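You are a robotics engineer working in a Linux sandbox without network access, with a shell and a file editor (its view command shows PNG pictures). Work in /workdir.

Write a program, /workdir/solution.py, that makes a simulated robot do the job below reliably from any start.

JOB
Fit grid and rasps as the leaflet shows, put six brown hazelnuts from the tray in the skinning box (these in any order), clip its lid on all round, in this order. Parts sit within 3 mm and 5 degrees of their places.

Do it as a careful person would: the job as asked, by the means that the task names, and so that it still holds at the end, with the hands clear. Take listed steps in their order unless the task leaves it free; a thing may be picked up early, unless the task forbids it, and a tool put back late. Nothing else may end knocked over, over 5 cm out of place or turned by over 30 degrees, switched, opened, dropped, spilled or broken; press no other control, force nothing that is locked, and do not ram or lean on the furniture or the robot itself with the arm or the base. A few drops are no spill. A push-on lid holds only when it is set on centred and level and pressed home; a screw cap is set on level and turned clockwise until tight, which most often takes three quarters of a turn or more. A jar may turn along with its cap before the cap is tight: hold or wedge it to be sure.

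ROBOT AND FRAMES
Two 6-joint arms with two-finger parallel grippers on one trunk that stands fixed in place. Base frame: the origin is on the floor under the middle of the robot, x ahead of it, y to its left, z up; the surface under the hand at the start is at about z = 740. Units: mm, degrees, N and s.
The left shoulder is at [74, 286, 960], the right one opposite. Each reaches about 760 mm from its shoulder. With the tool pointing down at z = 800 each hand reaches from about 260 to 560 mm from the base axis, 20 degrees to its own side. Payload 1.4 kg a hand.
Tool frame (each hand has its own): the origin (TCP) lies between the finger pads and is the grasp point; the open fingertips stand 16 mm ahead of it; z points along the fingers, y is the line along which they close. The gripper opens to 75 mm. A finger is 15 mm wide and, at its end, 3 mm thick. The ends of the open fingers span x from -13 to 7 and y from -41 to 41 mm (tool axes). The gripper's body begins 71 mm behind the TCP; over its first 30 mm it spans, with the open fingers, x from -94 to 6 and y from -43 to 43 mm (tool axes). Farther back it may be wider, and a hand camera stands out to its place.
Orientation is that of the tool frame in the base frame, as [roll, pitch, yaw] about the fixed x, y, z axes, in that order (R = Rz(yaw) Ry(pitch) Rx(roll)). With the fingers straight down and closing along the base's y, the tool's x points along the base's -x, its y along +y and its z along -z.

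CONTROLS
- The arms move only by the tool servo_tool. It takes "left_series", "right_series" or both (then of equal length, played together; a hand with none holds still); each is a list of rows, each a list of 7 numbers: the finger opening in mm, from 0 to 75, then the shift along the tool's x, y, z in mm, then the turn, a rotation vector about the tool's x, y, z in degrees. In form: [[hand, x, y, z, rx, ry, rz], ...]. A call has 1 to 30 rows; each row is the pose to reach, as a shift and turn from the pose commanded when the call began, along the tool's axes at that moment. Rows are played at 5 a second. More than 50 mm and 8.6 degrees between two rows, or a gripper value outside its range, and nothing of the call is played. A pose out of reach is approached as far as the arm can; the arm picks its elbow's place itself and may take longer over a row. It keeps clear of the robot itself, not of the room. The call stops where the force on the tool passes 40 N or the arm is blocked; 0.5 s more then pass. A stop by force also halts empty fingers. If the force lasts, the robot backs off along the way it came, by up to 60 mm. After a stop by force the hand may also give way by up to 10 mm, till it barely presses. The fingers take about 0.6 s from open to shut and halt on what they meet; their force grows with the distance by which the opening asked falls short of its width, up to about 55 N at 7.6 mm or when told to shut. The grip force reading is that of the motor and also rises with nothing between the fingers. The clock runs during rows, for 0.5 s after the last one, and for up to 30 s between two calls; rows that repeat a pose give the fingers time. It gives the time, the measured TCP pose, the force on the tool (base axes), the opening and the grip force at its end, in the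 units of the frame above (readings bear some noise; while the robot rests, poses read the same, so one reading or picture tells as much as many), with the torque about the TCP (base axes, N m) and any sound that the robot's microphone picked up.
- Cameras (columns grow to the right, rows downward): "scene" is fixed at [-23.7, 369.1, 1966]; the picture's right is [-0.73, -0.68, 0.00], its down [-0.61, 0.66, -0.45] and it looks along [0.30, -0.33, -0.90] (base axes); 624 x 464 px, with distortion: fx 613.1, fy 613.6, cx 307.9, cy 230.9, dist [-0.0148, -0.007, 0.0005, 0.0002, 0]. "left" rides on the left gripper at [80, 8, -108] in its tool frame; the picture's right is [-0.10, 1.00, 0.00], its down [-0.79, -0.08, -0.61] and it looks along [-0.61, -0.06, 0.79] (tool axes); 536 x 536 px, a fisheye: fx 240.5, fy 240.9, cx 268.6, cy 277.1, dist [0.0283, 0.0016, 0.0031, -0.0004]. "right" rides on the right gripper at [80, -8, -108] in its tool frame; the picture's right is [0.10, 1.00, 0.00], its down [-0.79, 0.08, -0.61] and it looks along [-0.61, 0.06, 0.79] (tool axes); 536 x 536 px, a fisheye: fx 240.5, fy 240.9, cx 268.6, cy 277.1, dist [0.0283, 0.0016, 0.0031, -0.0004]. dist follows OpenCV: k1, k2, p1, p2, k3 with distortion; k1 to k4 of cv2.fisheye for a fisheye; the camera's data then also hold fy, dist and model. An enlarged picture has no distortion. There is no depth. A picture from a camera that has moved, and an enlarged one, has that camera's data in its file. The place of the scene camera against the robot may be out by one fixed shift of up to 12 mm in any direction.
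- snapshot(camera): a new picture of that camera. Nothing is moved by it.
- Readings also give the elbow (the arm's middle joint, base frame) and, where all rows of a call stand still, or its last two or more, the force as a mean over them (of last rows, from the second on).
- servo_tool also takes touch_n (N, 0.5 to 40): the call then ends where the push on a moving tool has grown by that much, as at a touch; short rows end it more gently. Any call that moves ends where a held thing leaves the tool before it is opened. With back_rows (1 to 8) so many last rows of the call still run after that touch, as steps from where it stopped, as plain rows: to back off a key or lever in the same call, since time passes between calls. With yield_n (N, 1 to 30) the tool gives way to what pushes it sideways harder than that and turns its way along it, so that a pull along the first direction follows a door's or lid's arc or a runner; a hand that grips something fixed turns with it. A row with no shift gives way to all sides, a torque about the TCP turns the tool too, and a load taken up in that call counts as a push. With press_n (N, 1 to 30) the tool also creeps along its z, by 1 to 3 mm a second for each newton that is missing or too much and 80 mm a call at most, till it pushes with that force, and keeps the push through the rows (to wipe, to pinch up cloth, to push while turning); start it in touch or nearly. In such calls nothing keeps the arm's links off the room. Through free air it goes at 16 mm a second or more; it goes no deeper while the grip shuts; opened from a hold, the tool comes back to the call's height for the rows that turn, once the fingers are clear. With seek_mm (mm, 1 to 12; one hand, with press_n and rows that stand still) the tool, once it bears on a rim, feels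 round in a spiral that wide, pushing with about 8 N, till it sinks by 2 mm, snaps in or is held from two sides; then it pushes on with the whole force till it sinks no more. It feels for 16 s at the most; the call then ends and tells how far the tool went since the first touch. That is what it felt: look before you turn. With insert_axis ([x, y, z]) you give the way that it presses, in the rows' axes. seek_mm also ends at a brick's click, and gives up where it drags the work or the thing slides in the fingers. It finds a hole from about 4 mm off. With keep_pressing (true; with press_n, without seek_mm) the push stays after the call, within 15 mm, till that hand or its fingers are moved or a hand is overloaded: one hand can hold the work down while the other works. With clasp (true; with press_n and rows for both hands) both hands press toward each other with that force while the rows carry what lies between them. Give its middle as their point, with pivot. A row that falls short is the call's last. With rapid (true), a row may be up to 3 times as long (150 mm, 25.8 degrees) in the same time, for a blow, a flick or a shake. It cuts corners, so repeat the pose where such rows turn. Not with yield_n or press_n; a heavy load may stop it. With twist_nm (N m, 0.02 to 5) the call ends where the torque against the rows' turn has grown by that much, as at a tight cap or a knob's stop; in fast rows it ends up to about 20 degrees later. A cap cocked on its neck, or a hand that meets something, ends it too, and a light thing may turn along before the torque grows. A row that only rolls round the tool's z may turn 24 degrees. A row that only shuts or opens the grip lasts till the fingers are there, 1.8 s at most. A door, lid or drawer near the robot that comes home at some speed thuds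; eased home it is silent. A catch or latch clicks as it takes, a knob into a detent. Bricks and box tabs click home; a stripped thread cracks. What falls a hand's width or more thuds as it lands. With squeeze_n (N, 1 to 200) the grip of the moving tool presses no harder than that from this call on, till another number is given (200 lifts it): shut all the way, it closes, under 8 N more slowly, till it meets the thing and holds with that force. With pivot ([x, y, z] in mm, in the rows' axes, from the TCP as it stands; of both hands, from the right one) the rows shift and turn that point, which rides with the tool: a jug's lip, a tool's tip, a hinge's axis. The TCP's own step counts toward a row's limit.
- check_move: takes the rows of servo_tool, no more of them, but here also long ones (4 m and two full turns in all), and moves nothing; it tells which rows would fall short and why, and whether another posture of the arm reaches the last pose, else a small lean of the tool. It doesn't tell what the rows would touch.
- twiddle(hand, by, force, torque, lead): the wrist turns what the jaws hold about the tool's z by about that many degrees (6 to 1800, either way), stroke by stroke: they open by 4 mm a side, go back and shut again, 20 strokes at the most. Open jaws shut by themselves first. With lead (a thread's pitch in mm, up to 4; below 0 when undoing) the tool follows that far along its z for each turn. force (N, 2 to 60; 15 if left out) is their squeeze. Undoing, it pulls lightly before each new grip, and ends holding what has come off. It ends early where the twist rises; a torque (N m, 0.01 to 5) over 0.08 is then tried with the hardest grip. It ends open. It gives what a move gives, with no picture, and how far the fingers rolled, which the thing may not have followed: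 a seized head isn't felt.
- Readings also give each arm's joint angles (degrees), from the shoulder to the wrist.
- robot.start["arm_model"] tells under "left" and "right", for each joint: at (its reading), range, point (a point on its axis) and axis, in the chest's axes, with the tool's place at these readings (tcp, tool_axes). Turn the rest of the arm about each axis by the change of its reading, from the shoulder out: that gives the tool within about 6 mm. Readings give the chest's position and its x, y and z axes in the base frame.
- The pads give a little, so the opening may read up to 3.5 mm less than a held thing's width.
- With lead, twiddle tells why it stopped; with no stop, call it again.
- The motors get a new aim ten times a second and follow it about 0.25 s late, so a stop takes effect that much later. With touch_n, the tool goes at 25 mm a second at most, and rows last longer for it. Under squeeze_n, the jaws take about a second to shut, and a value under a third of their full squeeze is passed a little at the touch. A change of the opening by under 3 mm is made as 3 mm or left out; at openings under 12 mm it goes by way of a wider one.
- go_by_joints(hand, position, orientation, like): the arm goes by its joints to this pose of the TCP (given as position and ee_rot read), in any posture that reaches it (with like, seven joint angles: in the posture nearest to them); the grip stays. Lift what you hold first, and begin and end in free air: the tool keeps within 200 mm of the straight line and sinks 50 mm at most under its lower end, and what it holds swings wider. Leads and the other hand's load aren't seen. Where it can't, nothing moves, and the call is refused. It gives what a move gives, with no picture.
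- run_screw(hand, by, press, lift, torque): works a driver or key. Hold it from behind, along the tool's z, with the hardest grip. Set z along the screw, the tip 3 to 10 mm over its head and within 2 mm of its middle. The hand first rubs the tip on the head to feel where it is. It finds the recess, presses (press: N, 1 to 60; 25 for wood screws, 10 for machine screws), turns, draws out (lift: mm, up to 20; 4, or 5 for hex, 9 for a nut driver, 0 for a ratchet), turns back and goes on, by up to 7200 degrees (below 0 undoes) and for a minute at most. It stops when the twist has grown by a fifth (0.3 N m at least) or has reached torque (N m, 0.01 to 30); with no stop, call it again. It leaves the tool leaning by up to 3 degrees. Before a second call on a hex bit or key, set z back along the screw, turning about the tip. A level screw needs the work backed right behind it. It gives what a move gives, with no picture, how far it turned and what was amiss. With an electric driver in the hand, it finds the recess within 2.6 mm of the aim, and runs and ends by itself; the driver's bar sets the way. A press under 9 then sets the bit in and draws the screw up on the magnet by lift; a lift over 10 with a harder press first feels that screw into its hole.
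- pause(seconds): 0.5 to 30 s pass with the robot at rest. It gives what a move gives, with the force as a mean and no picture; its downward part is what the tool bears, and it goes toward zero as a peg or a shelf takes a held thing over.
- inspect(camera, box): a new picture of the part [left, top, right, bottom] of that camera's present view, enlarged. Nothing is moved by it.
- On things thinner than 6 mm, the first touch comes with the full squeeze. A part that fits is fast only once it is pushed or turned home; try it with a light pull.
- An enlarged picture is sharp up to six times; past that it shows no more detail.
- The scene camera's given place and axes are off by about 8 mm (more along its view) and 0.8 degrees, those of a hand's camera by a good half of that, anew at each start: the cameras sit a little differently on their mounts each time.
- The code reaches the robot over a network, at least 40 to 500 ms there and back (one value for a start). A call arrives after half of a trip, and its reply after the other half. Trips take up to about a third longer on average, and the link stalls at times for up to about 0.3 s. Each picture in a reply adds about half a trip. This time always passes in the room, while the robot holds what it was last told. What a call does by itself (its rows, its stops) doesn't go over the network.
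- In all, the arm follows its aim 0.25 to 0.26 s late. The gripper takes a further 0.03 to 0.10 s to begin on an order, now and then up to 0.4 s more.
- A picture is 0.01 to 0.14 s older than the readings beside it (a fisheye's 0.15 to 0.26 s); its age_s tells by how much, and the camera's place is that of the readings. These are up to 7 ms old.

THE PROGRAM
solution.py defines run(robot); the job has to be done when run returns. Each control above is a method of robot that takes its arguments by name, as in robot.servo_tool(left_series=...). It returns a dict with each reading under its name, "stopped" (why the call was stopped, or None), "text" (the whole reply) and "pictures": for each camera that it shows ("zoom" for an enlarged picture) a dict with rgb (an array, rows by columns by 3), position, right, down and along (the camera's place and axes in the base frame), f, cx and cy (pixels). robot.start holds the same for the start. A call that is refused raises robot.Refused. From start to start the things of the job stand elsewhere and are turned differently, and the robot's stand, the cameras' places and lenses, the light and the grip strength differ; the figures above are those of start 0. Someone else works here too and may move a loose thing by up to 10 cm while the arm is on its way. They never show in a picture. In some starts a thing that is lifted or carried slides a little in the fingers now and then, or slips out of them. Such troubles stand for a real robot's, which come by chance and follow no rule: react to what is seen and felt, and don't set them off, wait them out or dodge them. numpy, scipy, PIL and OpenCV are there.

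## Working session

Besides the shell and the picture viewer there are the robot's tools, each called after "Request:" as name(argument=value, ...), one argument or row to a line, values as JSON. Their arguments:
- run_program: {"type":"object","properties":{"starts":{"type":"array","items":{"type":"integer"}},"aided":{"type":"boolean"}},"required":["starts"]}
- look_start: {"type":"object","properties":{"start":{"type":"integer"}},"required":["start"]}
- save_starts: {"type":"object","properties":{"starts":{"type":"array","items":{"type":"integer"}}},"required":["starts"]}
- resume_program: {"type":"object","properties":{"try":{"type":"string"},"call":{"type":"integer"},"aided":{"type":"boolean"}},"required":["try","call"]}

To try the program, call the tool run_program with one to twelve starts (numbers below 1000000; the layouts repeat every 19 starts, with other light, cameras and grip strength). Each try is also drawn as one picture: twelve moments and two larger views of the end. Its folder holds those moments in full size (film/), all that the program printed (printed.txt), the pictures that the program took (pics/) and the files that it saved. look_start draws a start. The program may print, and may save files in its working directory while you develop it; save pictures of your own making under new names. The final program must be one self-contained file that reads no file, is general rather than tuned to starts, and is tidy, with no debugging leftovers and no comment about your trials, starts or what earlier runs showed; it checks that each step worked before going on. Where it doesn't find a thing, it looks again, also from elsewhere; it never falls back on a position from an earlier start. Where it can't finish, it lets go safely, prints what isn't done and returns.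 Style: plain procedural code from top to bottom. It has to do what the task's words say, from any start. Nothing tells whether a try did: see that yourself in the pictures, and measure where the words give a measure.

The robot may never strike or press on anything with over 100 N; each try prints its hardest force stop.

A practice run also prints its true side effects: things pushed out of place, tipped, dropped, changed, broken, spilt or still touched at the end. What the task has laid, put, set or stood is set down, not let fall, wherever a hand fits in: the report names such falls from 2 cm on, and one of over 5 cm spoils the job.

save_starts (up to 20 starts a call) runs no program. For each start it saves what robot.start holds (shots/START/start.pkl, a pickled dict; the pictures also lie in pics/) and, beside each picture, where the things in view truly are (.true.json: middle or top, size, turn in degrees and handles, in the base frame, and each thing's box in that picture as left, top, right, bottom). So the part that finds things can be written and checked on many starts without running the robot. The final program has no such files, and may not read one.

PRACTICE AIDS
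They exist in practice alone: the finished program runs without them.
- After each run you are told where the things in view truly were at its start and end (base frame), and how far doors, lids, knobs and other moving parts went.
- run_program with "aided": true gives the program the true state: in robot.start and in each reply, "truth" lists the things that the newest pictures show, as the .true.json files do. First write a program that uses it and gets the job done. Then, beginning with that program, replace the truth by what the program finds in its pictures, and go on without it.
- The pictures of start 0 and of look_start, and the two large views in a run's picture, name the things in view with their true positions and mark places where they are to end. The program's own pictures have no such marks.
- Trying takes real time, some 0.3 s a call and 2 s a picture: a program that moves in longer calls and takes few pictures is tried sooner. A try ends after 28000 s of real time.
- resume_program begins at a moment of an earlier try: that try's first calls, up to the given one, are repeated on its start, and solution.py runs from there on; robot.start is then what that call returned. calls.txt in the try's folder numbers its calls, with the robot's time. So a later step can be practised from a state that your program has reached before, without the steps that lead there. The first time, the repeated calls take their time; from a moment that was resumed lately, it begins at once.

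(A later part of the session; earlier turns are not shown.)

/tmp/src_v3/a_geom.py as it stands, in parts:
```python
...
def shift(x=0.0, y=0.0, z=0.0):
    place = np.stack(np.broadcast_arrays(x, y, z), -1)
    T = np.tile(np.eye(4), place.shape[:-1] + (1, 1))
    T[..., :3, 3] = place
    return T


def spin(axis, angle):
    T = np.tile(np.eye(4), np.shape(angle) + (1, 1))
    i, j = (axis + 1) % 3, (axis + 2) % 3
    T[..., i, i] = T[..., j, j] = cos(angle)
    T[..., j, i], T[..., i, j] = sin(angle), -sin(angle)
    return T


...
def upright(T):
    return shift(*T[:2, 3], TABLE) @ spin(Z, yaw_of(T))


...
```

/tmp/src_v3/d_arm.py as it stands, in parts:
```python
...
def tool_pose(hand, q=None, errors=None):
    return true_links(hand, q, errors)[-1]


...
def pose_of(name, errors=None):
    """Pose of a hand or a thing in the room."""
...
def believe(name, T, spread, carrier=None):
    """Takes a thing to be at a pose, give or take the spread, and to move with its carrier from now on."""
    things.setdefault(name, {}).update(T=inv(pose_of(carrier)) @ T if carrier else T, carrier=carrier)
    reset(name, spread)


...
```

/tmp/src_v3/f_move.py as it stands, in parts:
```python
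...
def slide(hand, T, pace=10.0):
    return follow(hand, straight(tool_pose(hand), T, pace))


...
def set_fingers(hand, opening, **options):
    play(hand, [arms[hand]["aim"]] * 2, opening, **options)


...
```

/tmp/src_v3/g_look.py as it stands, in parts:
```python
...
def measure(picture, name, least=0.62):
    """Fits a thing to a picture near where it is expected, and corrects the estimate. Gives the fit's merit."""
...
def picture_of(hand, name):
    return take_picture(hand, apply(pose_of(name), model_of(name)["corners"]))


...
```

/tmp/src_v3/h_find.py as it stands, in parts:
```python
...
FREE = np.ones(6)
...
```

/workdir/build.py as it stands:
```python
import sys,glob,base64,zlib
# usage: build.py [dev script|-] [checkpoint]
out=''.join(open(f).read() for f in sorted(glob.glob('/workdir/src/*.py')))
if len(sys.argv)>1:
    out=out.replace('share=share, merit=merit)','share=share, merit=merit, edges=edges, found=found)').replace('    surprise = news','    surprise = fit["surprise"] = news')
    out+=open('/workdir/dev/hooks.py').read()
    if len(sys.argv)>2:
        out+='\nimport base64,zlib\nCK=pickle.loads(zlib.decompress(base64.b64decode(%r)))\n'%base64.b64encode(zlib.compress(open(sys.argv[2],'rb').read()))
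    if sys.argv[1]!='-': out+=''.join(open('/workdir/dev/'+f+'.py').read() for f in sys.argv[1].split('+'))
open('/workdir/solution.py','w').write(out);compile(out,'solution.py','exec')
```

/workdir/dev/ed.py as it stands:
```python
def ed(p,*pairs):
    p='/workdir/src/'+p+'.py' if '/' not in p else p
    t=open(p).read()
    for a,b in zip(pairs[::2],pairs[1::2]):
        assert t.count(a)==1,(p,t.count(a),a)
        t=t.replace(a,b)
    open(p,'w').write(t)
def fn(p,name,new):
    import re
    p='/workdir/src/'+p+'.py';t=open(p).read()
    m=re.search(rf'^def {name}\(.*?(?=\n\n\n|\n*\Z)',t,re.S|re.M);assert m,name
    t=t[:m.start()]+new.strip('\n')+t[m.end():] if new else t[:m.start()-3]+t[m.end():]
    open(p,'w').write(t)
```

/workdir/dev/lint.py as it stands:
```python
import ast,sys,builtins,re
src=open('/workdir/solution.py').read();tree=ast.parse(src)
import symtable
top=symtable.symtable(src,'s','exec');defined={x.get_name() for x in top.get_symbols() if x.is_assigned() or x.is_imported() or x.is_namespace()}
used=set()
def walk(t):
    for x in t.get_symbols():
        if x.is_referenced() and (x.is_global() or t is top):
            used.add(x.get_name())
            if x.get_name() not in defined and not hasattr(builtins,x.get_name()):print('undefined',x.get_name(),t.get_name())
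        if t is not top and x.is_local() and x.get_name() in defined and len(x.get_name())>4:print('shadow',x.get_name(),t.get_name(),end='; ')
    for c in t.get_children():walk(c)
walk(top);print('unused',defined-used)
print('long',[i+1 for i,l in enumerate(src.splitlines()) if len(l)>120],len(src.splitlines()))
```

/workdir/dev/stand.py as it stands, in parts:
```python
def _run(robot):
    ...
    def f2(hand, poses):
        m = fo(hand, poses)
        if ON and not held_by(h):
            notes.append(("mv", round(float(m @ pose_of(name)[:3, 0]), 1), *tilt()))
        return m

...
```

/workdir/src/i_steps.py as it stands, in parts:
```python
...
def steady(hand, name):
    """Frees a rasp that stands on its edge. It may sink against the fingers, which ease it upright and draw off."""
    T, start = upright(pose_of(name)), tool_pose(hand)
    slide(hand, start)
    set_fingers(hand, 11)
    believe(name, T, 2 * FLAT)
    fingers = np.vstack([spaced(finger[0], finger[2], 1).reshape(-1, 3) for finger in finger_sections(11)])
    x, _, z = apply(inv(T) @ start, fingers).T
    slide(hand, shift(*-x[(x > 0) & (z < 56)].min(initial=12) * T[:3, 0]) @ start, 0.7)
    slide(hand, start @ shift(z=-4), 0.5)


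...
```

Request:
resume_program(
  try="031_start41",
  call=176,
  aided=true,
)

```text
start 41: the program ran to its end; ended at 516 s after 85 calls; force stops 0; side effects: none; picture: runs/046_start41/film.png
truly, at the start (base frame, mm): skinning box middle [578.0, -32.0, 775.0], turned -82.0 degrees; grid middle [415.0, 7.0, 764.0], turned 3.0 degrees; rasp plate middle [642.0, -200.0, 768.0], turned 2.0 degrees; rasp plate middle [622.0, -336.0, 749.0], turned 119.0 degrees; brown hazelnut middle [428.0, -211.0, 749.0], turned -44.0 degrees; skinning box inside top [578.0, -32.0, 755.0], turned -82.0 degrees; brown hazelnut middle [358.0, -178.0, 749.0], turned 92.0 degrees; brown hazelnut middle [385.0, -155.0, 749.0], turned -41.0 degrees; brown hazelnut middle [411.0, -131.0, 749.0], turned -152.0 degrees; brown hazelnut middle [355.0, -141.0, 749.0], turned -17.0 degrees; brown hazelnut middle [393.0, -194.0, 749.0], turned 129.0 degrees; skinning box lid middle [528.0, 198.0, 757.0], turned -119.0 degrees; burnt hazelnut middle [369.0, -219.0, 749.0], turned 76.0 degrees; tray middle [392.0, -173.0, 748.0], turned 103.0 degrees; burnt hazelnut middle [424.0, -169.0, 749.0], turned 11.0 degrees; skinning box front clip middle [464.0, 234.0, 746.0], turned to 0.0 degrees (shut 0.0, open 90.0)
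truly, at the end (base frame, mm): skinning box middle [521.0, -50.0, 775.0], turned -56.0 degrees; grid middle [521.0, -51.0, 768.0], turned -55.0 degrees; rasp plate middle [636.0, 107.0, 752.0], turned 160.0 degrees; rasp plate middle [487.0, -1.0, 772.0], turned 124.0 degrees; brown hazelnut middle [433.0, -211.0, 749.0], turned -43.0 degrees; skinning box inside top [521.0, -50.0, 755.0], turned -56.0 degrees; brown hazelnut middle [369.0, -178.0, 749.0], turned 109.0 degrees; brown hazelnut middle [389.0, -156.0, 749.0], turned -40.0 degrees; brown hazelnut middle [414.0, -138.0, 749.0], turned -167.0 degrees; brown hazelnut middle [358.0, -142.0, 749.0], turned -16.0 degrees; brown hazelnut middle [397.0, -195.0, 749.0], turned 121.0 degrees; skinning box lid middle [528.0, 198.0, 757.0], turned -119.0 degrees; skinning box back clip middle [593.0, 163.0, 746.0], turned to 0.0 degrees (shut 0.0, open 90.0); skinning box right clip middle [479.0, 108.0, 746.0], turned to 0.0 degrees (shut 0.0, open 90.0); skinning box front clip middle [464.0, 234.0, 746.0], turned to 0.0 degrees (shut 0.0, open 90.0); skinning box left clip middle [578.0, 289.0, 746.0], turned to 0.0 degrees (shut 0.0, open 90.0)
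truly, parts that move: skinning box front clip turns from 0 (shut) to 90 (open) degrees: 0 at the start, 0 to 0 on the way, 0 at the end; skinning box left clip turns from 0 (shut) to 90 (open) degrees: 0 at the start, 0 to 0 on the way, 0 at the end; skinning box right clip turns from 0 (shut) to 90 (open) degrees: 0 at the start, 0 to 0 on the way, 0 at the end; skinning box back clip turns from 0 (shut) to 90 (open) degrees: 0 at the start, 0 to 0 on the way, 0 at the end
r [22. -0. 60.] held 1 0; open 0 -1; mv 0.2 4 -5; mv -0.4 0 -3; mv 0.3 0 -3; open 0 -3; mv 0.4 0 -3;
l [-0. 12. 59.] held 0 -2; open 4 0; mv 0.4 1 -2; mv -0.2 0 -2; mv -0.3 0 -2; open 0 -2; mv -0.4 0 -2;
l [22. -0. 52.] held 1 0; open 4 2; mv 0.3 90 -37; mv 1.4 90 -37; mv -0.0 90 -37; open 90 -37; mv 0.5 90 -37;
```

```bash
cd /workdir/dev; python3 - <<'E'
from ed import *
ed('i_steps','''    slide(hand, shift(*-x[(x > 0) & (z < 56)].min(initial=12) * T[:3, 0]) @ start, 0.7)
''','''    slide(hand, shift(*(1.8 - x[(x > 0) & (z < 56)].min(initial=12)) * T[:3, 0]) @ start, 0.7)
''')
E
cd ..; python3 build.py u+stand runs/031_start41/log176.pkl
```

```text
(no output)
```

Request:
resume_program(
  try="031_start41",
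  call=176,
  aided=true,
)

```text
start 41: the program ran to its end; ended at 518 s after 87 calls; force stops 0; side effects: none; picture: runs/047_start41/film.png
truly, at the start (base frame, mm): skinning box middle [578.0, -32.0, 775.0], turned -82.0 degrees; grid middle [415.0, 7.0, 764.0], turned 3.0 degrees; rasp plate middle [642.0, -200.0, 768.0], turned 2.0 degrees; rasp plate middle [622.0, -336.0, 749.0], turned 119.0 degrees; brown hazelnut middle [428.0, -211.0, 749.0], turned -44.0 degrees; skinning box inside top [578.0, -32.0, 755.0], turned -82.0 degrees; brown hazelnut middle [358.0, -178.0, 749.0], turned 92.0 degrees; brown hazelnut middle [385.0, -155.0, 749.0], turned -41.0 degrees; brown hazelnut middle [411.0, -131.0, 749.0], turned -152.0 degrees; brown hazelnut middle [355.0, -141.0, 749.0], turned -17.0 degrees; brown hazelnut middle [393.0, -194.0, 749.0], turned 129.0 degrees; skinning box lid middle [528.0, 198.0, 757.0], turned -119.0 degrees; burnt hazelnut middle [369.0, -219.0, 749.0], turned 76.0 degrees; tray middle [392.0, -173.0, 748.0], turned 103.0 degrees; burnt hazelnut middle [424.0, -169.0, 749.0], turned 11.0 degrees; skinning box front clip middle [464.0, 234.0, 746.0], turned to 0.0 degrees (shut 0.0, open 90.0)
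truly, at the end (base frame, mm): skinning box middle [521.0, -50.0, 775.0], turned -56.0 degrees; grid middle [521.0, -51.0, 768.0], turned -55.0 degrees; rasp plate middle [452.0, 74.0, 756.0], turned 61.0 degrees; rasp plate middle [487.0, -1.0, 772.0], turned 124.0 degrees; brown hazelnut middle [433.0, -211.0, 749.0], turned -43.0 degrees; skinning box inside top [521.0, -50.0, 755.0], turned -56.0 degrees; brown hazelnut middle [369.0, -178.0, 749.0], turned 109.0 degrees; brown hazelnut middle [389.0, -156.0, 749.0], turned -40.0 degrees; brown hazelnut middle [414.0, -138.0, 749.0], turned -167.0 degrees; brown hazelnut middle [358.0, -142.0, 749.0], turned -16.0 degrees; brown hazelnut middle [397.0, -195.0, 749.0], turned 121.0 degrees; skinning box lid middle [528.0, 198.0, 757.0], turned -119.0 degrees; skinning box right clip middle [479.0, 108.0, 745.0], turned to 4.2 degrees (shut 0.0, open 90.0); skinning box front clip middle [464.0, 234.0, 746.0], turned to 0.0 degrees (shut 0.0, open 90.0); burnt hazelnut middle [428.0, -169.0, 749.0], turned 10.0 degrees; tray middle [396.0, -173.0, 748.0], turned 103.0 degrees
truly, parts that move: skinning box front clip turns from 0 (shut) to 90 (open) degrees: 0 at the start, 0 to 0 on the way, 0 at the end; skinning box right clip turns from 0 (shut) to 90 (open) degrees: 0 at the start, 0 to 4.2 on the way, 4.2 at the end; skinning box back clip turns from 0 (shut) to 90 (open) degrees: 0 at the start, 0 to 0 on the way, 0 at the end; skinning box left clip turns from 0 (shut) to 90 (open) degrees: 0 at the start, 0 to 0 on the way, 0 at the end
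r [23. -0. 60.] held 1 0; open 4 1; mv 0.3 4 -3; mv -0.0 0 -1; mv 0.0 0 -1; open 0 -1; mv 0.6 0 -1;
l [-0. 11. 59.] held 0 -1; open 3 1; mv 0.1 0 -1; mv 0.7 0 -1; mv -0.4 0 -1; open 0 -1; mv -0.1 0 -1;
r [20. -0. 53.] held 1 0; open 2 1; mv 0.3 4 -3; mv -0.6 87 -33; mv 0.6 87 -33; open 87 -33; mv -0.1 87 -33;
```

```bash
cd /workdir/dev; python3 - <<'E'
from ed import *
fn('i_steps','steady','''def steady(hand, name):
    """Frees a rasp that stands on its edge. It may sink against the fingers, which ease it upright and draw off."""
    slide(hand, tool_pose(hand))
    T, start = pose_of(name), tool_pose(hand)
    set_fingers(hand, 11)
    believe(name, T @ spin(Y, 3), (0.4, 0.4, 0.4, 0.4, 3, 0.4))
    measure(picture_of(hand, name), name)
    ahead = upright(T)[:3, 0]
    lean = 43 * pose_of(name)[:3, 2] @ ahead
    slide(hand, shift(*-(lean + 1.3) * ahead) @ start, 0.7)
    slide(hand, shift(*2.5 * ahead) @ start, 0.5)
    believe(name, upright(T), FREE)
''')
E
sed -i 's/notes.append(("mv", round(float(m @ pose_of(name)\[:3, 0\]), 1), \*tilt()))/notes.append(("mv", round(float(-np.degrees(pose_of(name)[2, 0])), 1), *tilt()))/' stand.py; cd ..; python3 build.py u+stand runs/031_start41/log176.pkl
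```

```text
(no output)
```

Request:
resume_program(
  try="031_start41",
  call=176,
  aided=true,
)

```text
start 41: the program ran to its end; ended at 931 s after 320 calls; force stops 0; side effects: skin rasp0 is still touched; picture: runs/048_start41/film.png
truly, at the start (base frame, mm): skinning box middle [578.0, -32.0, 775.0], turned -82.0 degrees; grid middle [415.0, 7.0, 764.0], turned 3.0 degrees; rasp plate middle [642.0, -200.0, 768.0], turned 2.0 degrees; rasp plate middle [622.0, -336.0, 749.0], turned 119.0 degrees; brown hazelnut middle [428.0, -211.0, 749.0], turned -44.0 degrees; skinning box inside top [578.0, -32.0, 755.0], turned -82.0 degrees; brown hazelnut middle [358.0, -178.0, 749.0], turned 92.0 degrees; brown hazelnut middle [385.0, -155.0, 749.0], turned -41.0 degrees; brown hazelnut middle [411.0, -131.0, 749.0], turned -152.0 degrees; brown hazelnut middle [355.0, -141.0, 749.0], turned -17.0 degrees; brown hazelnut middle [393.0, -194.0, 749.0], turned 129.0 degrees; skinning box lid middle [528.0, 198.0, 757.0], turned -119.0 degrees; burnt hazelnut middle [369.0, -219.0, 749.0], turned 76.0 degrees; tray middle [392.0, -173.0, 748.0], turned 103.0 degrees; burnt hazelnut middle [424.0, -169.0, 749.0], turned 11.0 degrees; skinning box front clip middle [464.0, 234.0, 746.0], turned to 0.0 degrees (shut 0.0, open 90.0)
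truly, at the end (base frame, mm): skinning box middle [521.0, -50.0, 775.0], turned -56.0 degrees; grid middle [521.0, -51.0, 768.0], turned -55.0 degrees; rasp plate middle [602.0, 118.0, 810.0], turned -20.0 degrees; rasp plate middle [487.0, -1.0, 772.0], turned 124.0 degrees; brown hazelnut middle [433.0, -211.0, 749.0], turned -43.0 degrees; skinning box inside top [521.0, -50.0, 755.0], turned -56.0 degrees; brown hazelnut middle [369.0, -178.0, 749.0], turned 109.0 degrees; brown hazelnut middle [389.0, -156.0, 749.0], turned -40.0 degrees; brown hazelnut middle [414.0, -138.0, 749.0], turned -167.0 degrees; brown hazelnut middle [358.0, -142.0, 749.0], turned -16.0 degrees; brown hazelnut middle [397.0, -195.0, 749.0], turned 121.0 degrees; skinning box lid middle [528.0, 198.0, 757.0], turned -119.0 degrees; skinning box back clip middle [593.0, 163.0, 746.0], turned to 0.0 degrees (shut 0.0, open 90.0); skinning box right clip middle [479.0, 108.0, 746.0], turned to 0.0 degrees (shut 0.0, open 90.0); skinning box left clip middle [578.0, 289.0, 746.0], turned to 0.0 degrees (shut 0.0, open 90.0); skinning box front clip middle [464.0, 234.0, 746.0], turned to 0.0 degrees (shut 0.0, open 90.0)
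truly, parts that move: skinning box front clip turns from 0 (shut) to 90 (open) degrees: 0 at the start, 0 to 0 on the way, 0 at the end; skinning box right clip turns from 0 (shut) to 90 (open) degrees: 0 at the start, 0 to 0 on the way, 0 at the end; skinning box back clip turns from 0 (shut) to 90 (open) degrees: 0 at the start, 0 to 0 on the way, 0 at the end; skinning box left clip turns from 0 (shut) to 90 (open) degrees: 0 at the start, 0 to 0 on the way, 0 at the end
r [23. -0. 60.] held 3 0; open 5 1; mv 5.0 0 -1; mv 5.0 0 -1; mv -0.0 0 -1; open 0 -1; mv -0.0 0 -1;
l [-0. 14. 60.] held 0 -2; open 4 0; mv 3.9 0 -2; mv 3.9 0 -2; mv -0.0 0 -2; open 0 -2; mv -0.0 0 -2;
r [19. -0. 55.] held 0 -1; open 1 0; mv 0.2 2 -2; mv 0.2 0 -1; mv -0.0 0 -1; open 0 -1; mv -0.0 0 -1;
l [-0. 14. 61.] held 0 -1; open 3 1; mv 3.6 0 -1; mv 3.6 0 -1; mv -0.0 0 -1; open 0 -1; mv -0.0 0 -1;
r [18. -0. 55.] held 1 -1; open 0 -1; mv 0.5 0 -1; mv 0.5 0 -1; mv -0.0 0 -1; open 0 -1; mv -0.0 0 -1;
l [-0. 13. 60.] held 0 -1; open 2 1; mv 2.3 0 0; mv 2.3 0 0; mv -0.0 0 0; open 0 0; mv -0.0 0 0;
r [21.  0. 52.] held 2 0; open 2 0; mv 2.4 2 -3; mv 2.4 0 -2; mv -0.0 0 -2; open 0 -2; mv -0.0 0 -2;
l [-0. 23. 60.] held 0 -1; open 0 0; mv 0.3 0 -1; mv 0.3 0 -1; mv -0.0 0 -1; open 0 -1; mv -0.0 0 -1;
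l [24. -0. 50.] held 2 1; open 0 -1; mv 0.4 0 -1; mv 0.4 0 -1; mv -0.0 0 -1; open 0 -1; mv -0.0 0 -1;
l [21. -0. 52.] held 2 0; open 0 0; mv 0.3 0 -1; mv 0.3 0 -1; mv -0.0 0 -1; open 0 -1; mv -0.0 0 -1;
```

```bash
cd /workdir; python3 build.py; python3 dev/lint.py; wc -l solution.py; diff solution.py /tmp/clean_v3.py
```

```text
unused {'run'}
long [] 2132
2132 solution.py
1632c1632
<     attitudes = [rest for rest in [things[name]["rest"]] if tilt_of(rest) > 45] + [np.eye(4)]
---
>     attitudes = [rest for rest in [things[name]["rest"]] if tilt_of(rest) > 45] + [spin(Y, -1.5 * (name in RASPS))]
1653,1666d1652
< def steady(hand, name):
<     """Frees a rasp that stands on its edge. It may sink against the fingers, which ease it upright and draw off."""
<     slide(hand, tool_pose(hand))
<     T, start = pose_of(name), tool_pose(hand)
<     set_fingers(hand, 11)
<     believe(name, T @ spin(Y, 3), (0.4, 0.4, 0.4, 0.4, 3, 0.4))
<     measure(picture_of(hand, name), name)
<     ahead = upright(T)[:3, 0]
<     lean = 43 * pose_of(name)[:3, 2] @ ahead
<     slide(hand, shift(*-(lean + 1.3) * ahead) @ start, 0.7)
<     slide(hand, shift(*2.5 * ahead) @ start, 0.5)
<     believe(name, upright(T), FREE)
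< 
< 
1674,1675d1659
<     if name in RASPS and tilt_of(place) < 45 and arms[hand]["gap"] < 8:
<         steady(hand, name)
```

```bash
cd /workdir; cp solution.py /tmp/clean_v4.py; rm -rf /tmp/src_v4; cp -r src /tmp/src_v4; python3 -c "import ast;ast.parse(open('solution.py').read())"; grep -n "open(\|pickle\|truth\|imwrite\|\.save(" solution.py | head; ls runs | tail -3
```

```text
046_start41
047_start41
048_start41
```

Request:
run_program(
  starts=[125,128,132,136,150,120,121],
)

```text
start 125: the program ran to its end; ended at 1040 s after 478 calls; force stops 0; side effects: none; picture: runs/049_start125/film.png
truly, at the start (base frame, mm): skinning box middle [531.0, 156.0, 775.0], turned -69.0 degrees; grid middle [373.0, 157.0, 764.0], turned -92.0 degrees; rasp plate middle [592.0, -6.0, 756.0], turned -94.0 degrees; rasp plate middle [577.0, -135.0, 776.0], turned -94.0 degrees; brown hazelnut middle [419.0, -106.0, 749.0], turned 118.0 degrees; skinning box inside top [531.0, 156.0, 755.0], turned -69.0 degrees; brown hazelnut middle [387.0, -120.0, 749.0], turned 7.0 degrees; brown hazelnut middle [399.0, -39.0, 749.0], turned 115.0 degrees; brown hazelnut middle [426.0, -67.0, 749.0], turned -72.0 degrees; brown hazelnut middle [453.0, -95.0, 749.0], turned -109.0 degrees; brown hazelnut middle [443.0, -131.0, 749.0], turned 142.0 degrees; skinning box lid middle [551.0, 381.0, 757.0], turned -81.0 degrees; burnt hazelnut middle [388.0, -79.0, 749.0], turned 170.0 degrees; tray middle [419.0, -87.0, 748.0], turned -98.0 degrees; burnt hazelnut middle [457.0, -53.0, 749.0], turned -125.0 degrees; plate rack middle [578.0, -107.0, 759.0], turned -94.0 degrees
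truly, at the end (base frame, mm): skinning box middle [532.0, 152.0, 775.0], turned -62.0 degrees; grid middle [532.0, 154.0, 768.0], turned -62.0 degrees; rasp plate middle [560.0, 99.0, 772.0], turned -62.0 degrees; rasp plate middle [505.0, 205.0, 772.0], turned 118.0 degrees; brown hazelnut middle [542.0, 204.0, 762.0], turned -38.0 degrees; skinning box inside top [532.0, 152.0, 755.0], turned -62.0 degrees; brown hazelnut middle [563.0, 161.0, 762.0], turned 142.0 degrees; brown hazelnut middle [562.0, 179.0, 762.0], turned -16.0 degrees; brown hazelnut middle [534.0, 167.0, 762.0], turned -32.0 degrees; brown hazelnut middle [557.0, 146.0, 762.0], turned 20.0 degrees; brown hazelnut middle [496.0, 181.0, 762.0], turned 106.0 degrees; skinning box lid middle [532.0, 152.0, 822.0], turned 119.0 degrees; skinning box right clip middle [488.0, 233.0, 800.0], turned to 90.0 degrees (shut 0.0, open 90.0); skinning box back clip middle [477.0, 122.0, 800.0], turned to 90.0 degrees (shut 0.0, open 90.0)
truly, parts that move: skinning box front clip turns from 0 (shut) to 90 (open) degrees: 0 at the start, 0 to 90 on the way, 90 at the end; skinning box right clip turns from 0 (shut) to 90 (open) degrees: 0 at the start, 0 to 90 on the way, 90 at the end; skinning box left clip turns from 0 (shut) to 90 (open) degrees: 0 at the start, 0 to 90 on the way, 90 at the end; skinning box back clip turns from 0 (shut) to 90 (open) degrees: 0 at the start, 0 to 90 on the way, 90 at the end

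start 128: the program ran to its end; ended at 960 s after 443 calls; force stops 0; side effects: none; picture: runs/049_start128/film.png
truly, at the start (base frame, mm): skinning box middle [487.0, 126.0, 775.0], turned -98.0 degrees; grid middle [326.0, 177.0, 764.0], turned -165.0 degrees; rasp plate middle [536.0, -44.0, 776.0], turned -89.0 degrees; rasp plate middle [526.0, -172.0, 768.0], turned 74.0 degrees; brown hazelnut middle [380.0, -125.0, 749.0], turned 151.0 degrees; skinning box inside top [487.0, 126.0, 755.0], turned -98.0 degrees; brown hazelnut middle [354.0, -64.0, 749.0], turned -63.0 degrees; brown hazelnut middle [323.0, -123.0, 749.0], turned 16.0 degrees; brown hazelnut middle [323.0, -41.0, 749.0], turned 124.0 degrees; brown hazelnut middle [384.0, -87.0, 749.0], turned -100.0 degrees; brown hazelnut middle [353.0, -104.0, 749.0], turned 127.0 degrees; skinning box lid middle [456.0, 370.0, 757.0], turned 158.0 degrees; burnt hazelnut middle [318.0, -82.0, 749.0], turned 179.0 degrees; tray middle [350.0, -85.0, 748.0], turned -90.0 degrees; burnt hazelnut middle [382.0, -45.0, 749.0], turned -116.0 degrees; skinning box back clip middle [429.0, 302.0, 746.0], turned to 0.0 degrees (shut 0.0, open 90.0)
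truly, at the end (base frame, mm): skinning box middle [452.0, 130.0, 775.0], turned -96.0 degrees; grid middle [452.0, 131.0, 768.0], turned 84.0 degrees; rasp plate middle [445.0, 70.0, 772.0], turned -96.0 degrees; rasp plate middle [458.0, 189.0, 772.0], turned 84.0 degrees; brown hazelnut middle [477.0, 104.0, 762.0], turned -73.0 degrees; brown hazelnut middle [491.0, 88.0, 763.0], turned -97.0 degrees; brown hazelnut middle [475.0, 89.0, 762.0], turned 102.0 degrees; brown hazelnut middle [470.0, 187.0, 762.0], turned -59.0 degrees; brown hazelnut middle [491.0, 71.0, 763.0], turned -39.0 degrees; brown hazelnut middle [499.0, 165.0, 762.0], turned 125.0 degrees; skinning box lid middle [452.0, 130.0, 822.0], turned 84.0 degrees; skinning box right clip middle [461.0, 221.0, 800.0], turned to 90.0 degrees (shut 0.0, open 90.0); skinning box back clip middle [390.0, 136.0, 800.0], turned to 90.0 degrees (shut 0.0, open 90.0)
truly, parts that move: skinning box back clip turns from 0 (shut) to 90 (open) degrees: 0 at the start, 0 to 90 on the way, 90 at the end; skinning box right clip turns from 0 (shut) to 90 (open) degrees: 0 at the start, 0 to 90 on the way, 90 at the end; skinning box left clip turns from 0 (shut) to 90 (open) degrees: 0 at the start, 0 to 90 on the way, 90 at the end; skinning box front clip turns from 0 (shut) to 90 (open) degrees: 0 at the start, 0 to 90 on the way, 90 at the end
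Setback: the second rasp isn't where it was

start 132: the program ran to its end; ended at 1643 s after 665 calls; force stops 0; side effects: none; picture: runs/049_start132/film.png
truly, at the start (base frame, mm): skinning box middle [554.0, -36.0, 775.0], turned -90.0 degrees; grid middle [407.0, -19.0, 764.0], turned -111.0 degrees; rasp plate middle [571.0, -193.0, 776.0], turned -90.0 degrees; rasp plate middle [630.0, -314.0, 752.0], turned -27.0 degrees; brown hazelnut middle [370.0, -191.0, 749.0], turned 122.0 degrees; skinning box inside top [554.0, -36.0, 755.0], turned -90.0 degrees; brown hazelnut middle [398.0, -255.0, 749.0], turned 125.0 degrees; brown hazelnut middle [368.0, -273.0, 749.0], turned 14.0 degrees; brown hazelnut middle [430.0, -239.0, 749.0], turned -102.0 degrees; brown hazelnut middle [424.0, -276.0, 749.0], turned 149.0 degrees; brown hazelnut middle [400.0, -215.0, 749.0], turned -65.0 degrees; skinning box lid middle [466.0, 176.0, 757.0], turned -157.0 degrees; skinning box right clip middle [371.0, 136.0, 746.0], turned to 0.0 degrees (shut 0.0, open 90.0); burnt hazelnut middle [364.0, -232.0, 749.0], turned 177.0 degrees; tray middle [396.0, -236.0, 748.0], turned -91.0 degrees; burnt hazelnut middle [429.0, -197.0, 749.0], turned -118.0 degrees
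truly, at the end (base frame, mm): skinning box middle [549.0, -35.0, 775.0], turned -90.0 degrees; grid middle [549.0, -34.0, 768.0], turned -89.0 degrees; rasp plate middle [549.0, -94.0, 772.0], turned -90.0 degrees; rasp plate middle [550.0, 26.0, 772.0], turned 90.0 degrees; brown hazelnut middle [592.0, 21.0, 762.0], turned -106.0 degrees; skinning box inside top [549.0, -35.0, 755.0], turned -90.0 degrees; brown hazelnut middle [589.0, -91.0, 762.0], turned -140.0 degrees; brown hazelnut middle [591.0, -18.0, 763.0], turned 153.0 degrees; brown hazelnut middle [533.0, -36.0, 762.0], turned -99.0 degrees; brown hazelnut middle [549.0, -5.0, 762.0], turned -162.0 degrees; brown hazelnut middle [580.0, 13.0, 762.0], turned 123.0 degrees; skinning box lid middle [549.0, -35.0, 822.0], turned 90.0 degrees; burnt hazelnut middle [364.0, -232.0, 749.0], turned 177.0 degrees; tray middle [396.0, -236.0, 748.0], turned -91.0 degrees; burnt hazelnut middle [429.0, -197.0, 749.0], turned -118.0 degrees; plate rack middle [571.0, -225.0, 759.0], turned -90.0 degrees
truly, parts that move: skinning box right clip turns from 0 (shut) to 90 (open) degrees: 0 at the start, 0 to 90 on the way, 90 at the end; skinning box back clip turns from 0 (shut) to 90 (open) degrees: 0 at the start, 0 to 90 on the way, 90 at the end; skinning box front clip turns from 0 (shut) to 90 (open) degrees: 0 at the start, 0 to 90 on the way, 90 at the end; skinning box left clip turns from 0 (shut) to 90 (open) degrees: 0 at the start, 0 to 90 on the way, 90 at the end
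Setback: the first rasp isn't where it was
Setback: the arm was stopped on its way
Setback: the arm was stopped on its way
Setback: the first rasp isn't where it was
Setback: the first rasp isn't where it was
Setback: the first rasp isn't where it was

start 136: the program ran to its end; ended at 875 s after 436 calls; force stops 0; side effects: none; picture: runs/049_start136/film.png
truly, at the start (base frame, mm): skinning box middle [578.0, -32.0, 775.0], turned -82.0 degrees; grid middle [415.0, 7.0, 764.0], turned 3.0 degrees; rasp plate middle [643.0, -199.0, 768.0], turned 2.0 degrees; rasp plate middle [622.0, -336.0, 749.0], turned 119.0 degrees; brown hazelnut middle [428.0, -211.0, 749.0], turned -44.0 degrees; skinning box inside top [578.0, -32.0, 755.0], turned -82.0 degrees; brown hazelnut middle [358.0, -178.0, 749.0], turned 92.0 degrees; brown hazelnut middle [385.0, -155.0, 749.0], turned -41.0 degrees; brown hazelnut middle [411.0, -130.0, 749.0], turned -152.0 degrees; brown hazelnut middle [355.0, -141.0, 749.0], turned -17.0 degrees; brown hazelnut middle [393.0, -194.0, 749.0], turned 129.0 degrees; skinning box lid middle [528.0, 199.0, 757.0], turned -119.0 degrees; burnt hazelnut middle [369.0, -219.0, 749.0], turned 76.0 degrees; tray middle [392.0, -173.0, 748.0], turned 103.0 degrees; burnt hazelnut middle [424.0, -169.0, 749.0], turned 11.0 degrees; skinning box front clip middle [464.0, 234.0, 746.0], turned to 0.0 degrees (shut 0.0, open 90.0)
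truly, at the end (base frame, mm): skinning box middle [586.0, -26.0, 775.0], turned -84.0 degrees; grid middle [586.0, -26.0, 768.0], turned -84.0 degrees; rasp plate middle [593.0, -85.0, 772.0], turned -84.0 degrees; rasp plate middle [579.0, 33.0, 772.0], turned 96.0 degrees; brown hazelnut middle [626.0, -16.0, 762.0], turned 21.0 degrees; skinning box inside top [586.0, -26.0, 755.0], turned -84.0 degrees; brown hazelnut middle [596.0, -40.0, 762.0], turned 127.0 degrees; brown hazelnut middle [605.0, -24.0, 762.0], turned 89.0 degrees; brown hazelnut middle [634.0, -57.0, 762.0], turned 77.0 degrees; brown hazelnut middle [567.0, -27.0, 762.0], turned -118.0 degrees; brown hazelnut middle [607.0, 11.0, 762.0], turned 103.0 degrees; skinning box lid middle [586.0, -26.0, 822.0], turned 96.0 degrees; burnt hazelnut middle [369.0, -219.0, 749.0], turned 76.0 degrees; tray middle [392.0, -173.0, 748.0], turned 103.0 degrees; burnt hazelnut middle [424.0, -169.0, 749.0], turned 11.0 degrees; plate rack middle [585.0, -245.0, 759.0], turned -90.0 degrees
truly, parts that move: skinning box front clip turns from 0 (shut) to 90 (open) degrees: 0 at the start, 0 to 90 on the way, 90 at the end; skinning box left clip turns from 0 (shut) to 90 (open) degrees: 0 at the start, 0 to 90 on the way, 90 at the end; skinning box right clip turns from 0 (shut) to 90 (open) degrees: 0 at the start, 0 to 90 on the way, 90 at the end; skinning box back clip turns from 0 (shut) to 90 (open) degrees: 0 at the start, 0 to 90 on the way, 90 at the end
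Setback: the arm was stopped on its way

start 150: the program ran to its end; ended at 1283 s after 524 calls; force stops 0; side effects: none; picture: runs/049_start150/film.png
truly, at the start (base frame, mm): skinning box middle [525.0, -15.0, 775.0], turned -86.0 degrees; grid middle [376.0, -75.0, 764.0], turned -177.0 degrees; rasp plate middle [583.0, -194.0, 776.0], turned -85.0 degrees; rasp plate middle [584.0, -236.0, 776.0], turned 100.0 degrees; brown hazelnut middle [430.0, -224.0, 749.0], turned -62.0 degrees; skinning box inside top [525.0, -15.0, 755.0], turned -86.0 degrees; brown hazelnut middle [457.0, -284.0, 749.0], turned 152.0 degrees; brown hazelnut middle [400.0, -283.0, 749.0], turned 17.0 degrees; brown hazelnut middle [430.0, -264.0, 749.0], turned 128.0 degrees; brown hazelnut middle [399.0, -201.0, 749.0], turned 125.0 degrees; brown hazelnut middle [461.0, -246.0, 749.0], turned -99.0 degrees; skinning box lid middle [484.0, 243.0, 757.0], turned 113.0 degrees; burnt hazelnut middle [394.0, -242.0, 749.0], turned 180.0 degrees; tray middle [427.0, -245.0, 748.0], turned -89.0 degrees; burnt hazelnut middle [458.0, -204.0, 749.0], turned -115.0 degrees; skinning box back clip middle [417.0, 213.0, 746.0], turned to 0.0 degrees (shut 0.0, open 90.0)
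truly, at the end (base frame, mm): skinning box middle [534.0, -10.0, 775.0], turned -88.0 degrees; grid middle [534.0, -9.0, 768.0], turned 94.0 degrees; rasp plate middle [532.0, 50.0, 772.0], turned 93.0 degrees; rasp plate middle [536.0, -69.0, 772.0], turned -88.0 degrees; brown hazelnut middle [526.0, -47.0, 762.0], turned 109.0 degrees; skinning box inside top [534.0, -10.0, 755.0], turned -88.0 degrees; brown hazelnut middle [549.0, 49.0, 762.0], turned 174.0 degrees; brown hazelnut middle [493.0, -28.0, 763.0], turned -19.0 degrees; brown hazelnut middle [570.0, -11.0, 762.0], turned -41.0 degrees; brown hazelnut middle [553.0, -10.0, 762.0], turned -36.0 degrees; brown hazelnut middle [546.0, -46.0, 762.0], turned 114.0 degrees; skinning box lid middle [534.0, -10.0, 822.0], turned -88.0 degrees; burnt hazelnut middle [394.0, -242.0, 749.0], turned 180.0 degrees; tray middle [427.0, -245.0, 748.0], turned -89.0 degrees; burnt hazelnut middle [458.0, -204.0, 749.0], turned -115.0 degrees
truly, parts that move: skinning box back clip turns from 0 (shut) to 90 (open) degrees: 0 at the start, 0 to 90 on the way, 90 at the end; skinning box left clip turns from 0 (shut) to 90 (open) degrees: 0 at the start, 0 to 90 on the way, 90 at the end; skinning box right clip turns from 0 (shut) to 90 (open) degrees: 0 at the start, 0 to 90 on the way, 90 at the end; skinning box front clip turns from 0 (shut) to 90 (open) degrees: 0 at the start, 0 to 90 on the way, 90 at the end
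Setback: the arm was stopped on its way
Setback: the first rasp isn't where it was

start 120: the program ran to its end; ended at 795 s after 374 calls; force stops 0; side effects: none; picture: runs/049_start120/film.png
truly, at the start (base frame, mm): skinning box middle [438.0, -22.0, 775.0], turned -95.0 degrees; grid middle [285.0, -59.0, 764.0], turned -176.0 degrees; rasp plate middle [464.0, -190.0, 768.0], turned 111.0 degrees; rasp plate middle [475.0, -320.0, 768.0], turned 88.0 degrees; brown hazelnut middle [334.0, -238.0, 749.0], turned -100.0 degrees; skinning box inside top [438.0, -22.0, 755.0], turned -95.0 degrees; brown hazelnut middle [304.0, -215.0, 749.0], turned -63.0 degrees; brown hazelnut middle [273.0, -273.0, 749.0], turned 16.0 degrees; brown hazelnut middle [303.0, -254.0, 749.0], turned 127.0 degrees; brown hazelnut middle [273.0, -191.0, 749.0], turned 124.0 degrees; brown hazelnut middle [330.0, -275.0, 749.0], turned 151.0 degrees; skinning box lid middle [420.0, 217.0, 757.0], turned -125.0 degrees; burnt hazelnut middle [268.0, -233.0, 749.0], turned 179.0 degrees; tray middle [300.0, -236.0, 748.0], turned -90.0 degrees; burnt hazelnut middle [332.0, -196.0, 749.0], turned -116.0 degrees; skinning box right clip middle [360.0, 133.0, 746.0], turned to 0.0 degrees (shut 0.0, open 90.0)
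truly, at the end (base frame, mm): skinning box middle [475.0, -38.0, 775.0], turned -95.0 degrees; grid middle [474.0, -38.0, 768.0], turned 85.0 degrees; rasp plate middle [469.0, -98.0, 772.0], turned -95.0 degrees; rasp plate middle [480.0, 21.0, 772.0], turned 85.0 degrees; brown hazelnut middle [497.0, -14.0, 762.0], turned -62.0 degrees; skinning box inside top [475.0, -38.0, 755.0], turned -95.0 degrees; brown hazelnut middle [518.0, -47.0, 762.0], turned -105.0 degrees; brown hazelnut middle [521.0, -9.0, 763.0], turned -122.0 degrees; brown hazelnut middle [509.0, 19.0, 763.0], turned 142.0 degrees; brown hazelnut middle [524.0, 11.0, 764.0], turned 1.0 degrees; brown hazelnut middle [517.0, -66.0, 762.0], turned 38.0 degrees; skinning box lid middle [475.0, -38.0, 822.0], turned 85.0 degrees; burnt hazelnut middle [268.0, -233.0, 749.0], turned 179.0 degrees; tray middle [300.0, -236.0, 748.0], turned -90.0 degrees; burnt hazelnut middle [332.0, -196.0, 749.0], turned -116.0 degrees; plate rack middle [485.0, -245.0, 759.0], turned -90.0 degrees
truly, parts that move: skinning box right clip turns from 0 (shut) to 90 (open) degrees: 0 at the start, 0 to 90 on the way, 90 at the end; skinning box front clip turns from 0 (shut) to 90 (open) degrees: 0 at the start, 0 to 90 on the way, 90 at the end; skinning box back clip turns from 0 (shut) to 90 (open) degrees: 0 at the start, 0 to 90 on the way, 90 at the end; skinning box left clip turns from 0 (shut) to 90 (open) degrees: 0 at the start, 0 to 90 on the way, 90 at the end

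start 121: the program ran to its end; ended at 779 s after 382 calls; force stops 0; side effects: none; picture: runs/049_start121/film.png
truly, at the start (base frame, mm): skinning box middle [435.0, -76.0, 775.0], turned -1.0 degrees; grid middle [334.0, 91.0, 764.0], turned -24.0 degrees; rasp plate middle [281.0, -78.0, 768.0], turned -14.0 degrees; rasp plate middle [487.0, -275.0, 776.0], turned -113.0 degrees; brown hazelnut middle [339.0, -291.0, 749.0], turned 154.0 degrees; skinning box inside top [435.0, -76.0, 755.0], turned -1.0 degrees; brown hazelnut middle [277.0, -211.0, 749.0], turned 127.0 degrees; brown hazelnut middle [309.0, -233.0, 749.0], turned -60.0 degrees; brown hazelnut middle [282.0, -293.0, 749.0], turned 19.0 degrees; brown hazelnut middle [341.0, -254.0, 749.0], turned -97.0 degrees; brown hazelnut middle [311.0, -273.0, 749.0], turned 131.0 degrees; skinning box lid middle [382.0, 259.0, 757.0], turned -14.0 degrees; burnt hazelnut middle [274.0, -253.0, 749.0], turned -178.0 degrees; tray middle [307.0, -254.0, 748.0], turned -86.0 degrees; burnt hazelnut middle [337.0, -212.0, 749.0], turned -113.0 degrees; skinning box front clip middle [365.0, 188.0, 746.0], turned to 0.0 degrees (shut 0.0, open 90.0)
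truly, at the end (base frame, mm): skinning box middle [437.0, -77.0, 775.0], turned -3.0 degrees; grid middle [437.0, -77.0, 768.0], turned -4.0 degrees; rasp plate middle [497.0, -81.0, 772.0], turned -3.0 degrees; rasp plate middle [377.0, -75.0, 772.0], turned 177.0 degrees; brown hazelnut middle [383.0, -31.0, 762.0], turned -20.0 degrees; skinning box inside top [437.0, -77.0, 755.0], turned -3.0 degrees; brown hazelnut middle [422.0, -32.0, 763.0], turned 19.0 degrees; brown hazelnut middle [412.0, -90.0, 762.0], turned -101.0 degrees; brown hazelnut middle [387.0, -50.0, 762.0], turned 9.0 degrees; brown hazelnut middle [466.0, -35.0, 763.0], turned -158.0 degrees; brown hazelnut middle [451.0, -35.0, 764.0], turned 156.0 degrees; skinning box lid middle [437.0, -77.0, 822.0], turned -3.0 degrees; burnt hazelnut middle [274.0, -253.0, 749.0], turned -178.0 degrees; tray middle [307.0, -254.0, 748.0], turned -86.0 degrees; burnt hazelnut middle [337.0, -212.0, 749.0], turned -113.0 degrees; plate rack middle [498.0, -249.0, 759.0], turned -113.0 degrees
truly, parts that move: skinning box front clip turns from 0 (shut) to 90 (open) degrees: 0 at the start, 0 to 90 on the way, 90 at the end; skinning box left clip turns from 0 (shut) to 90 (open) degrees: 0 at the start, 0 to 90 on the way, 90 at the end; skinning box back clip turns from 0 (shut) to 90 (open) degrees: 0 at the start, 0 to 90 on the way, 90 at the end; skinning box right clip turns from 0 (shut) to 90 (open) degrees: 0 at the start, 0 to 90 on the way, 90 at the end
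```

```bash
cd /workdir; for s in 128 132 136 150; do echo == $s; cat runs/049_start$s/printed.txt | head -20; awk '{printf "%s", ($4=="snapshot"?" S"$1:($4=="inspect"?"i":""))}' runs/049_start$s/calls.txt; echo; done; head -5 runs/049_start132/calls.txt | cut -c1-250; grep -n "isn't where it was\|stopped on its way" solution.py
```

```text
== 128
Setback: the second rasp isn't where it was
ii S9 S11 S13 S16 S18 S20iiiiiiiiii S45 S47 S49 S52 S54 S56 S58 S61 S64 S68iiiiiiiiiiiiiiiii S106iiiiiii S128i S132i S135i S138i S141i S144iiiiiii S186 S188 S190 S193 S195 S197i S203 S206iiiiiiiiiiiiiiiiiiiiiiiiiiiiiiiiiiiiiiiiiiiiiiiiiiiiiiiiiiiiiiiiiiii
== 132
Setback: the first rasp isn't where it was
Setback: the arm was stopped on its way
Setback: the arm was stopped on its way
Setback: the first rasp isn't where it was
Setback: the first rasp isn't where it was
Setback: the first rasp isn't where it was
ii S9 S11 S13 S16 S18 S20iiiiiiiiii S47 S49 S51 S54 S56 S58 S60 S63 S65 S67iiiiiiiiiiii S91 S93iii S105iiiiiiiii S137 S139 S141 S144 S146 S148 S158 S160 S162 S165 S167 S169 S190 S192 S194 S197 S199 S201i S205 S208 S210 S212iiiiii S244iiii S262 S264 S266 S269 S271 S273i S277 S279 S283 S285i S294 S296 S298 S301 S303 S305i S311 S314 S318 S321iiiiiii S350 S352 S354 S357 S359 S361i S367 S369 S372 S375iiiiiiiiiiiiiiiiiiiiiiiiiiiiiiiiiiiiiiiiiiiiiiiiiiiiiiiiiiiiiiiiiiiiii S592 S595i S598i S601i S604iiiiiiiiiiiii
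== 136
Setback: the arm was stopped on its way
ii S9 S11 S13 S16 S18 S20iiiiiiiiii S47 S49 S51 S54 S56 S58 S60 S62 S64 S66iiiiii S80i S83i S86i S89 S91iii S105i S113iiiii S135 S137 S139 S142 S144 S146i S151 S153 S155 S157iiiiiiiiiiiiiiiiiiiiiiiiiiiiiiiiiii S238iii S254iii S270iii S287iii S305iii S323iiii S342 S345 S346i S349i S352i S355iiiiiiiiiiiiiiii
== 150
Setback: the arm was stopped on its way
Setback: the first rasp isn't where it was
ii S9 S11 S13 S16 S18 S20iiiiiiiiii S45 S47 S49 S52 S54 S56 S58 S61 S63 S65iiiiii S80i S83i S86i S89 S91iii S104iiiiii S131 S133 S135 S138 S140 S142i S151 S153 S155 S157iiiii S187 S189 S191 S194 S196 S198i S203 S205 S207 S212iiiiiiiiiiii S251i S254i S257i S260i S263iii S279iiiiiiiiiiiiiiiiiiiiii S338iii S354iii S370iii S387iii S403iii S420iiii S440 S442i S445i S448i S451iiiiiiiiiiiiiiii
1 0.2 s inspect
2 0.9 s inspect
3 2.7 s servo_tool
4 4.2 s servo_tool
5 5.7 s servo_tool
851:            require(play(hand, path), "the arm was stopped on its way")
975:    require(sees_box(picture) or is_hidden(picture, "box") or state["setbacks"] > 1, "the box isn't where it was")
1004:        require(found or boxed and is_seated(name), f"the {name} isn't where it was")
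1877:        require(track(picture, "tray") or state["setbacks"] > 1, "the tray isn't where it was")
2116:                require(things.keys() >= PARTS, "a part isn't where it was put")
```

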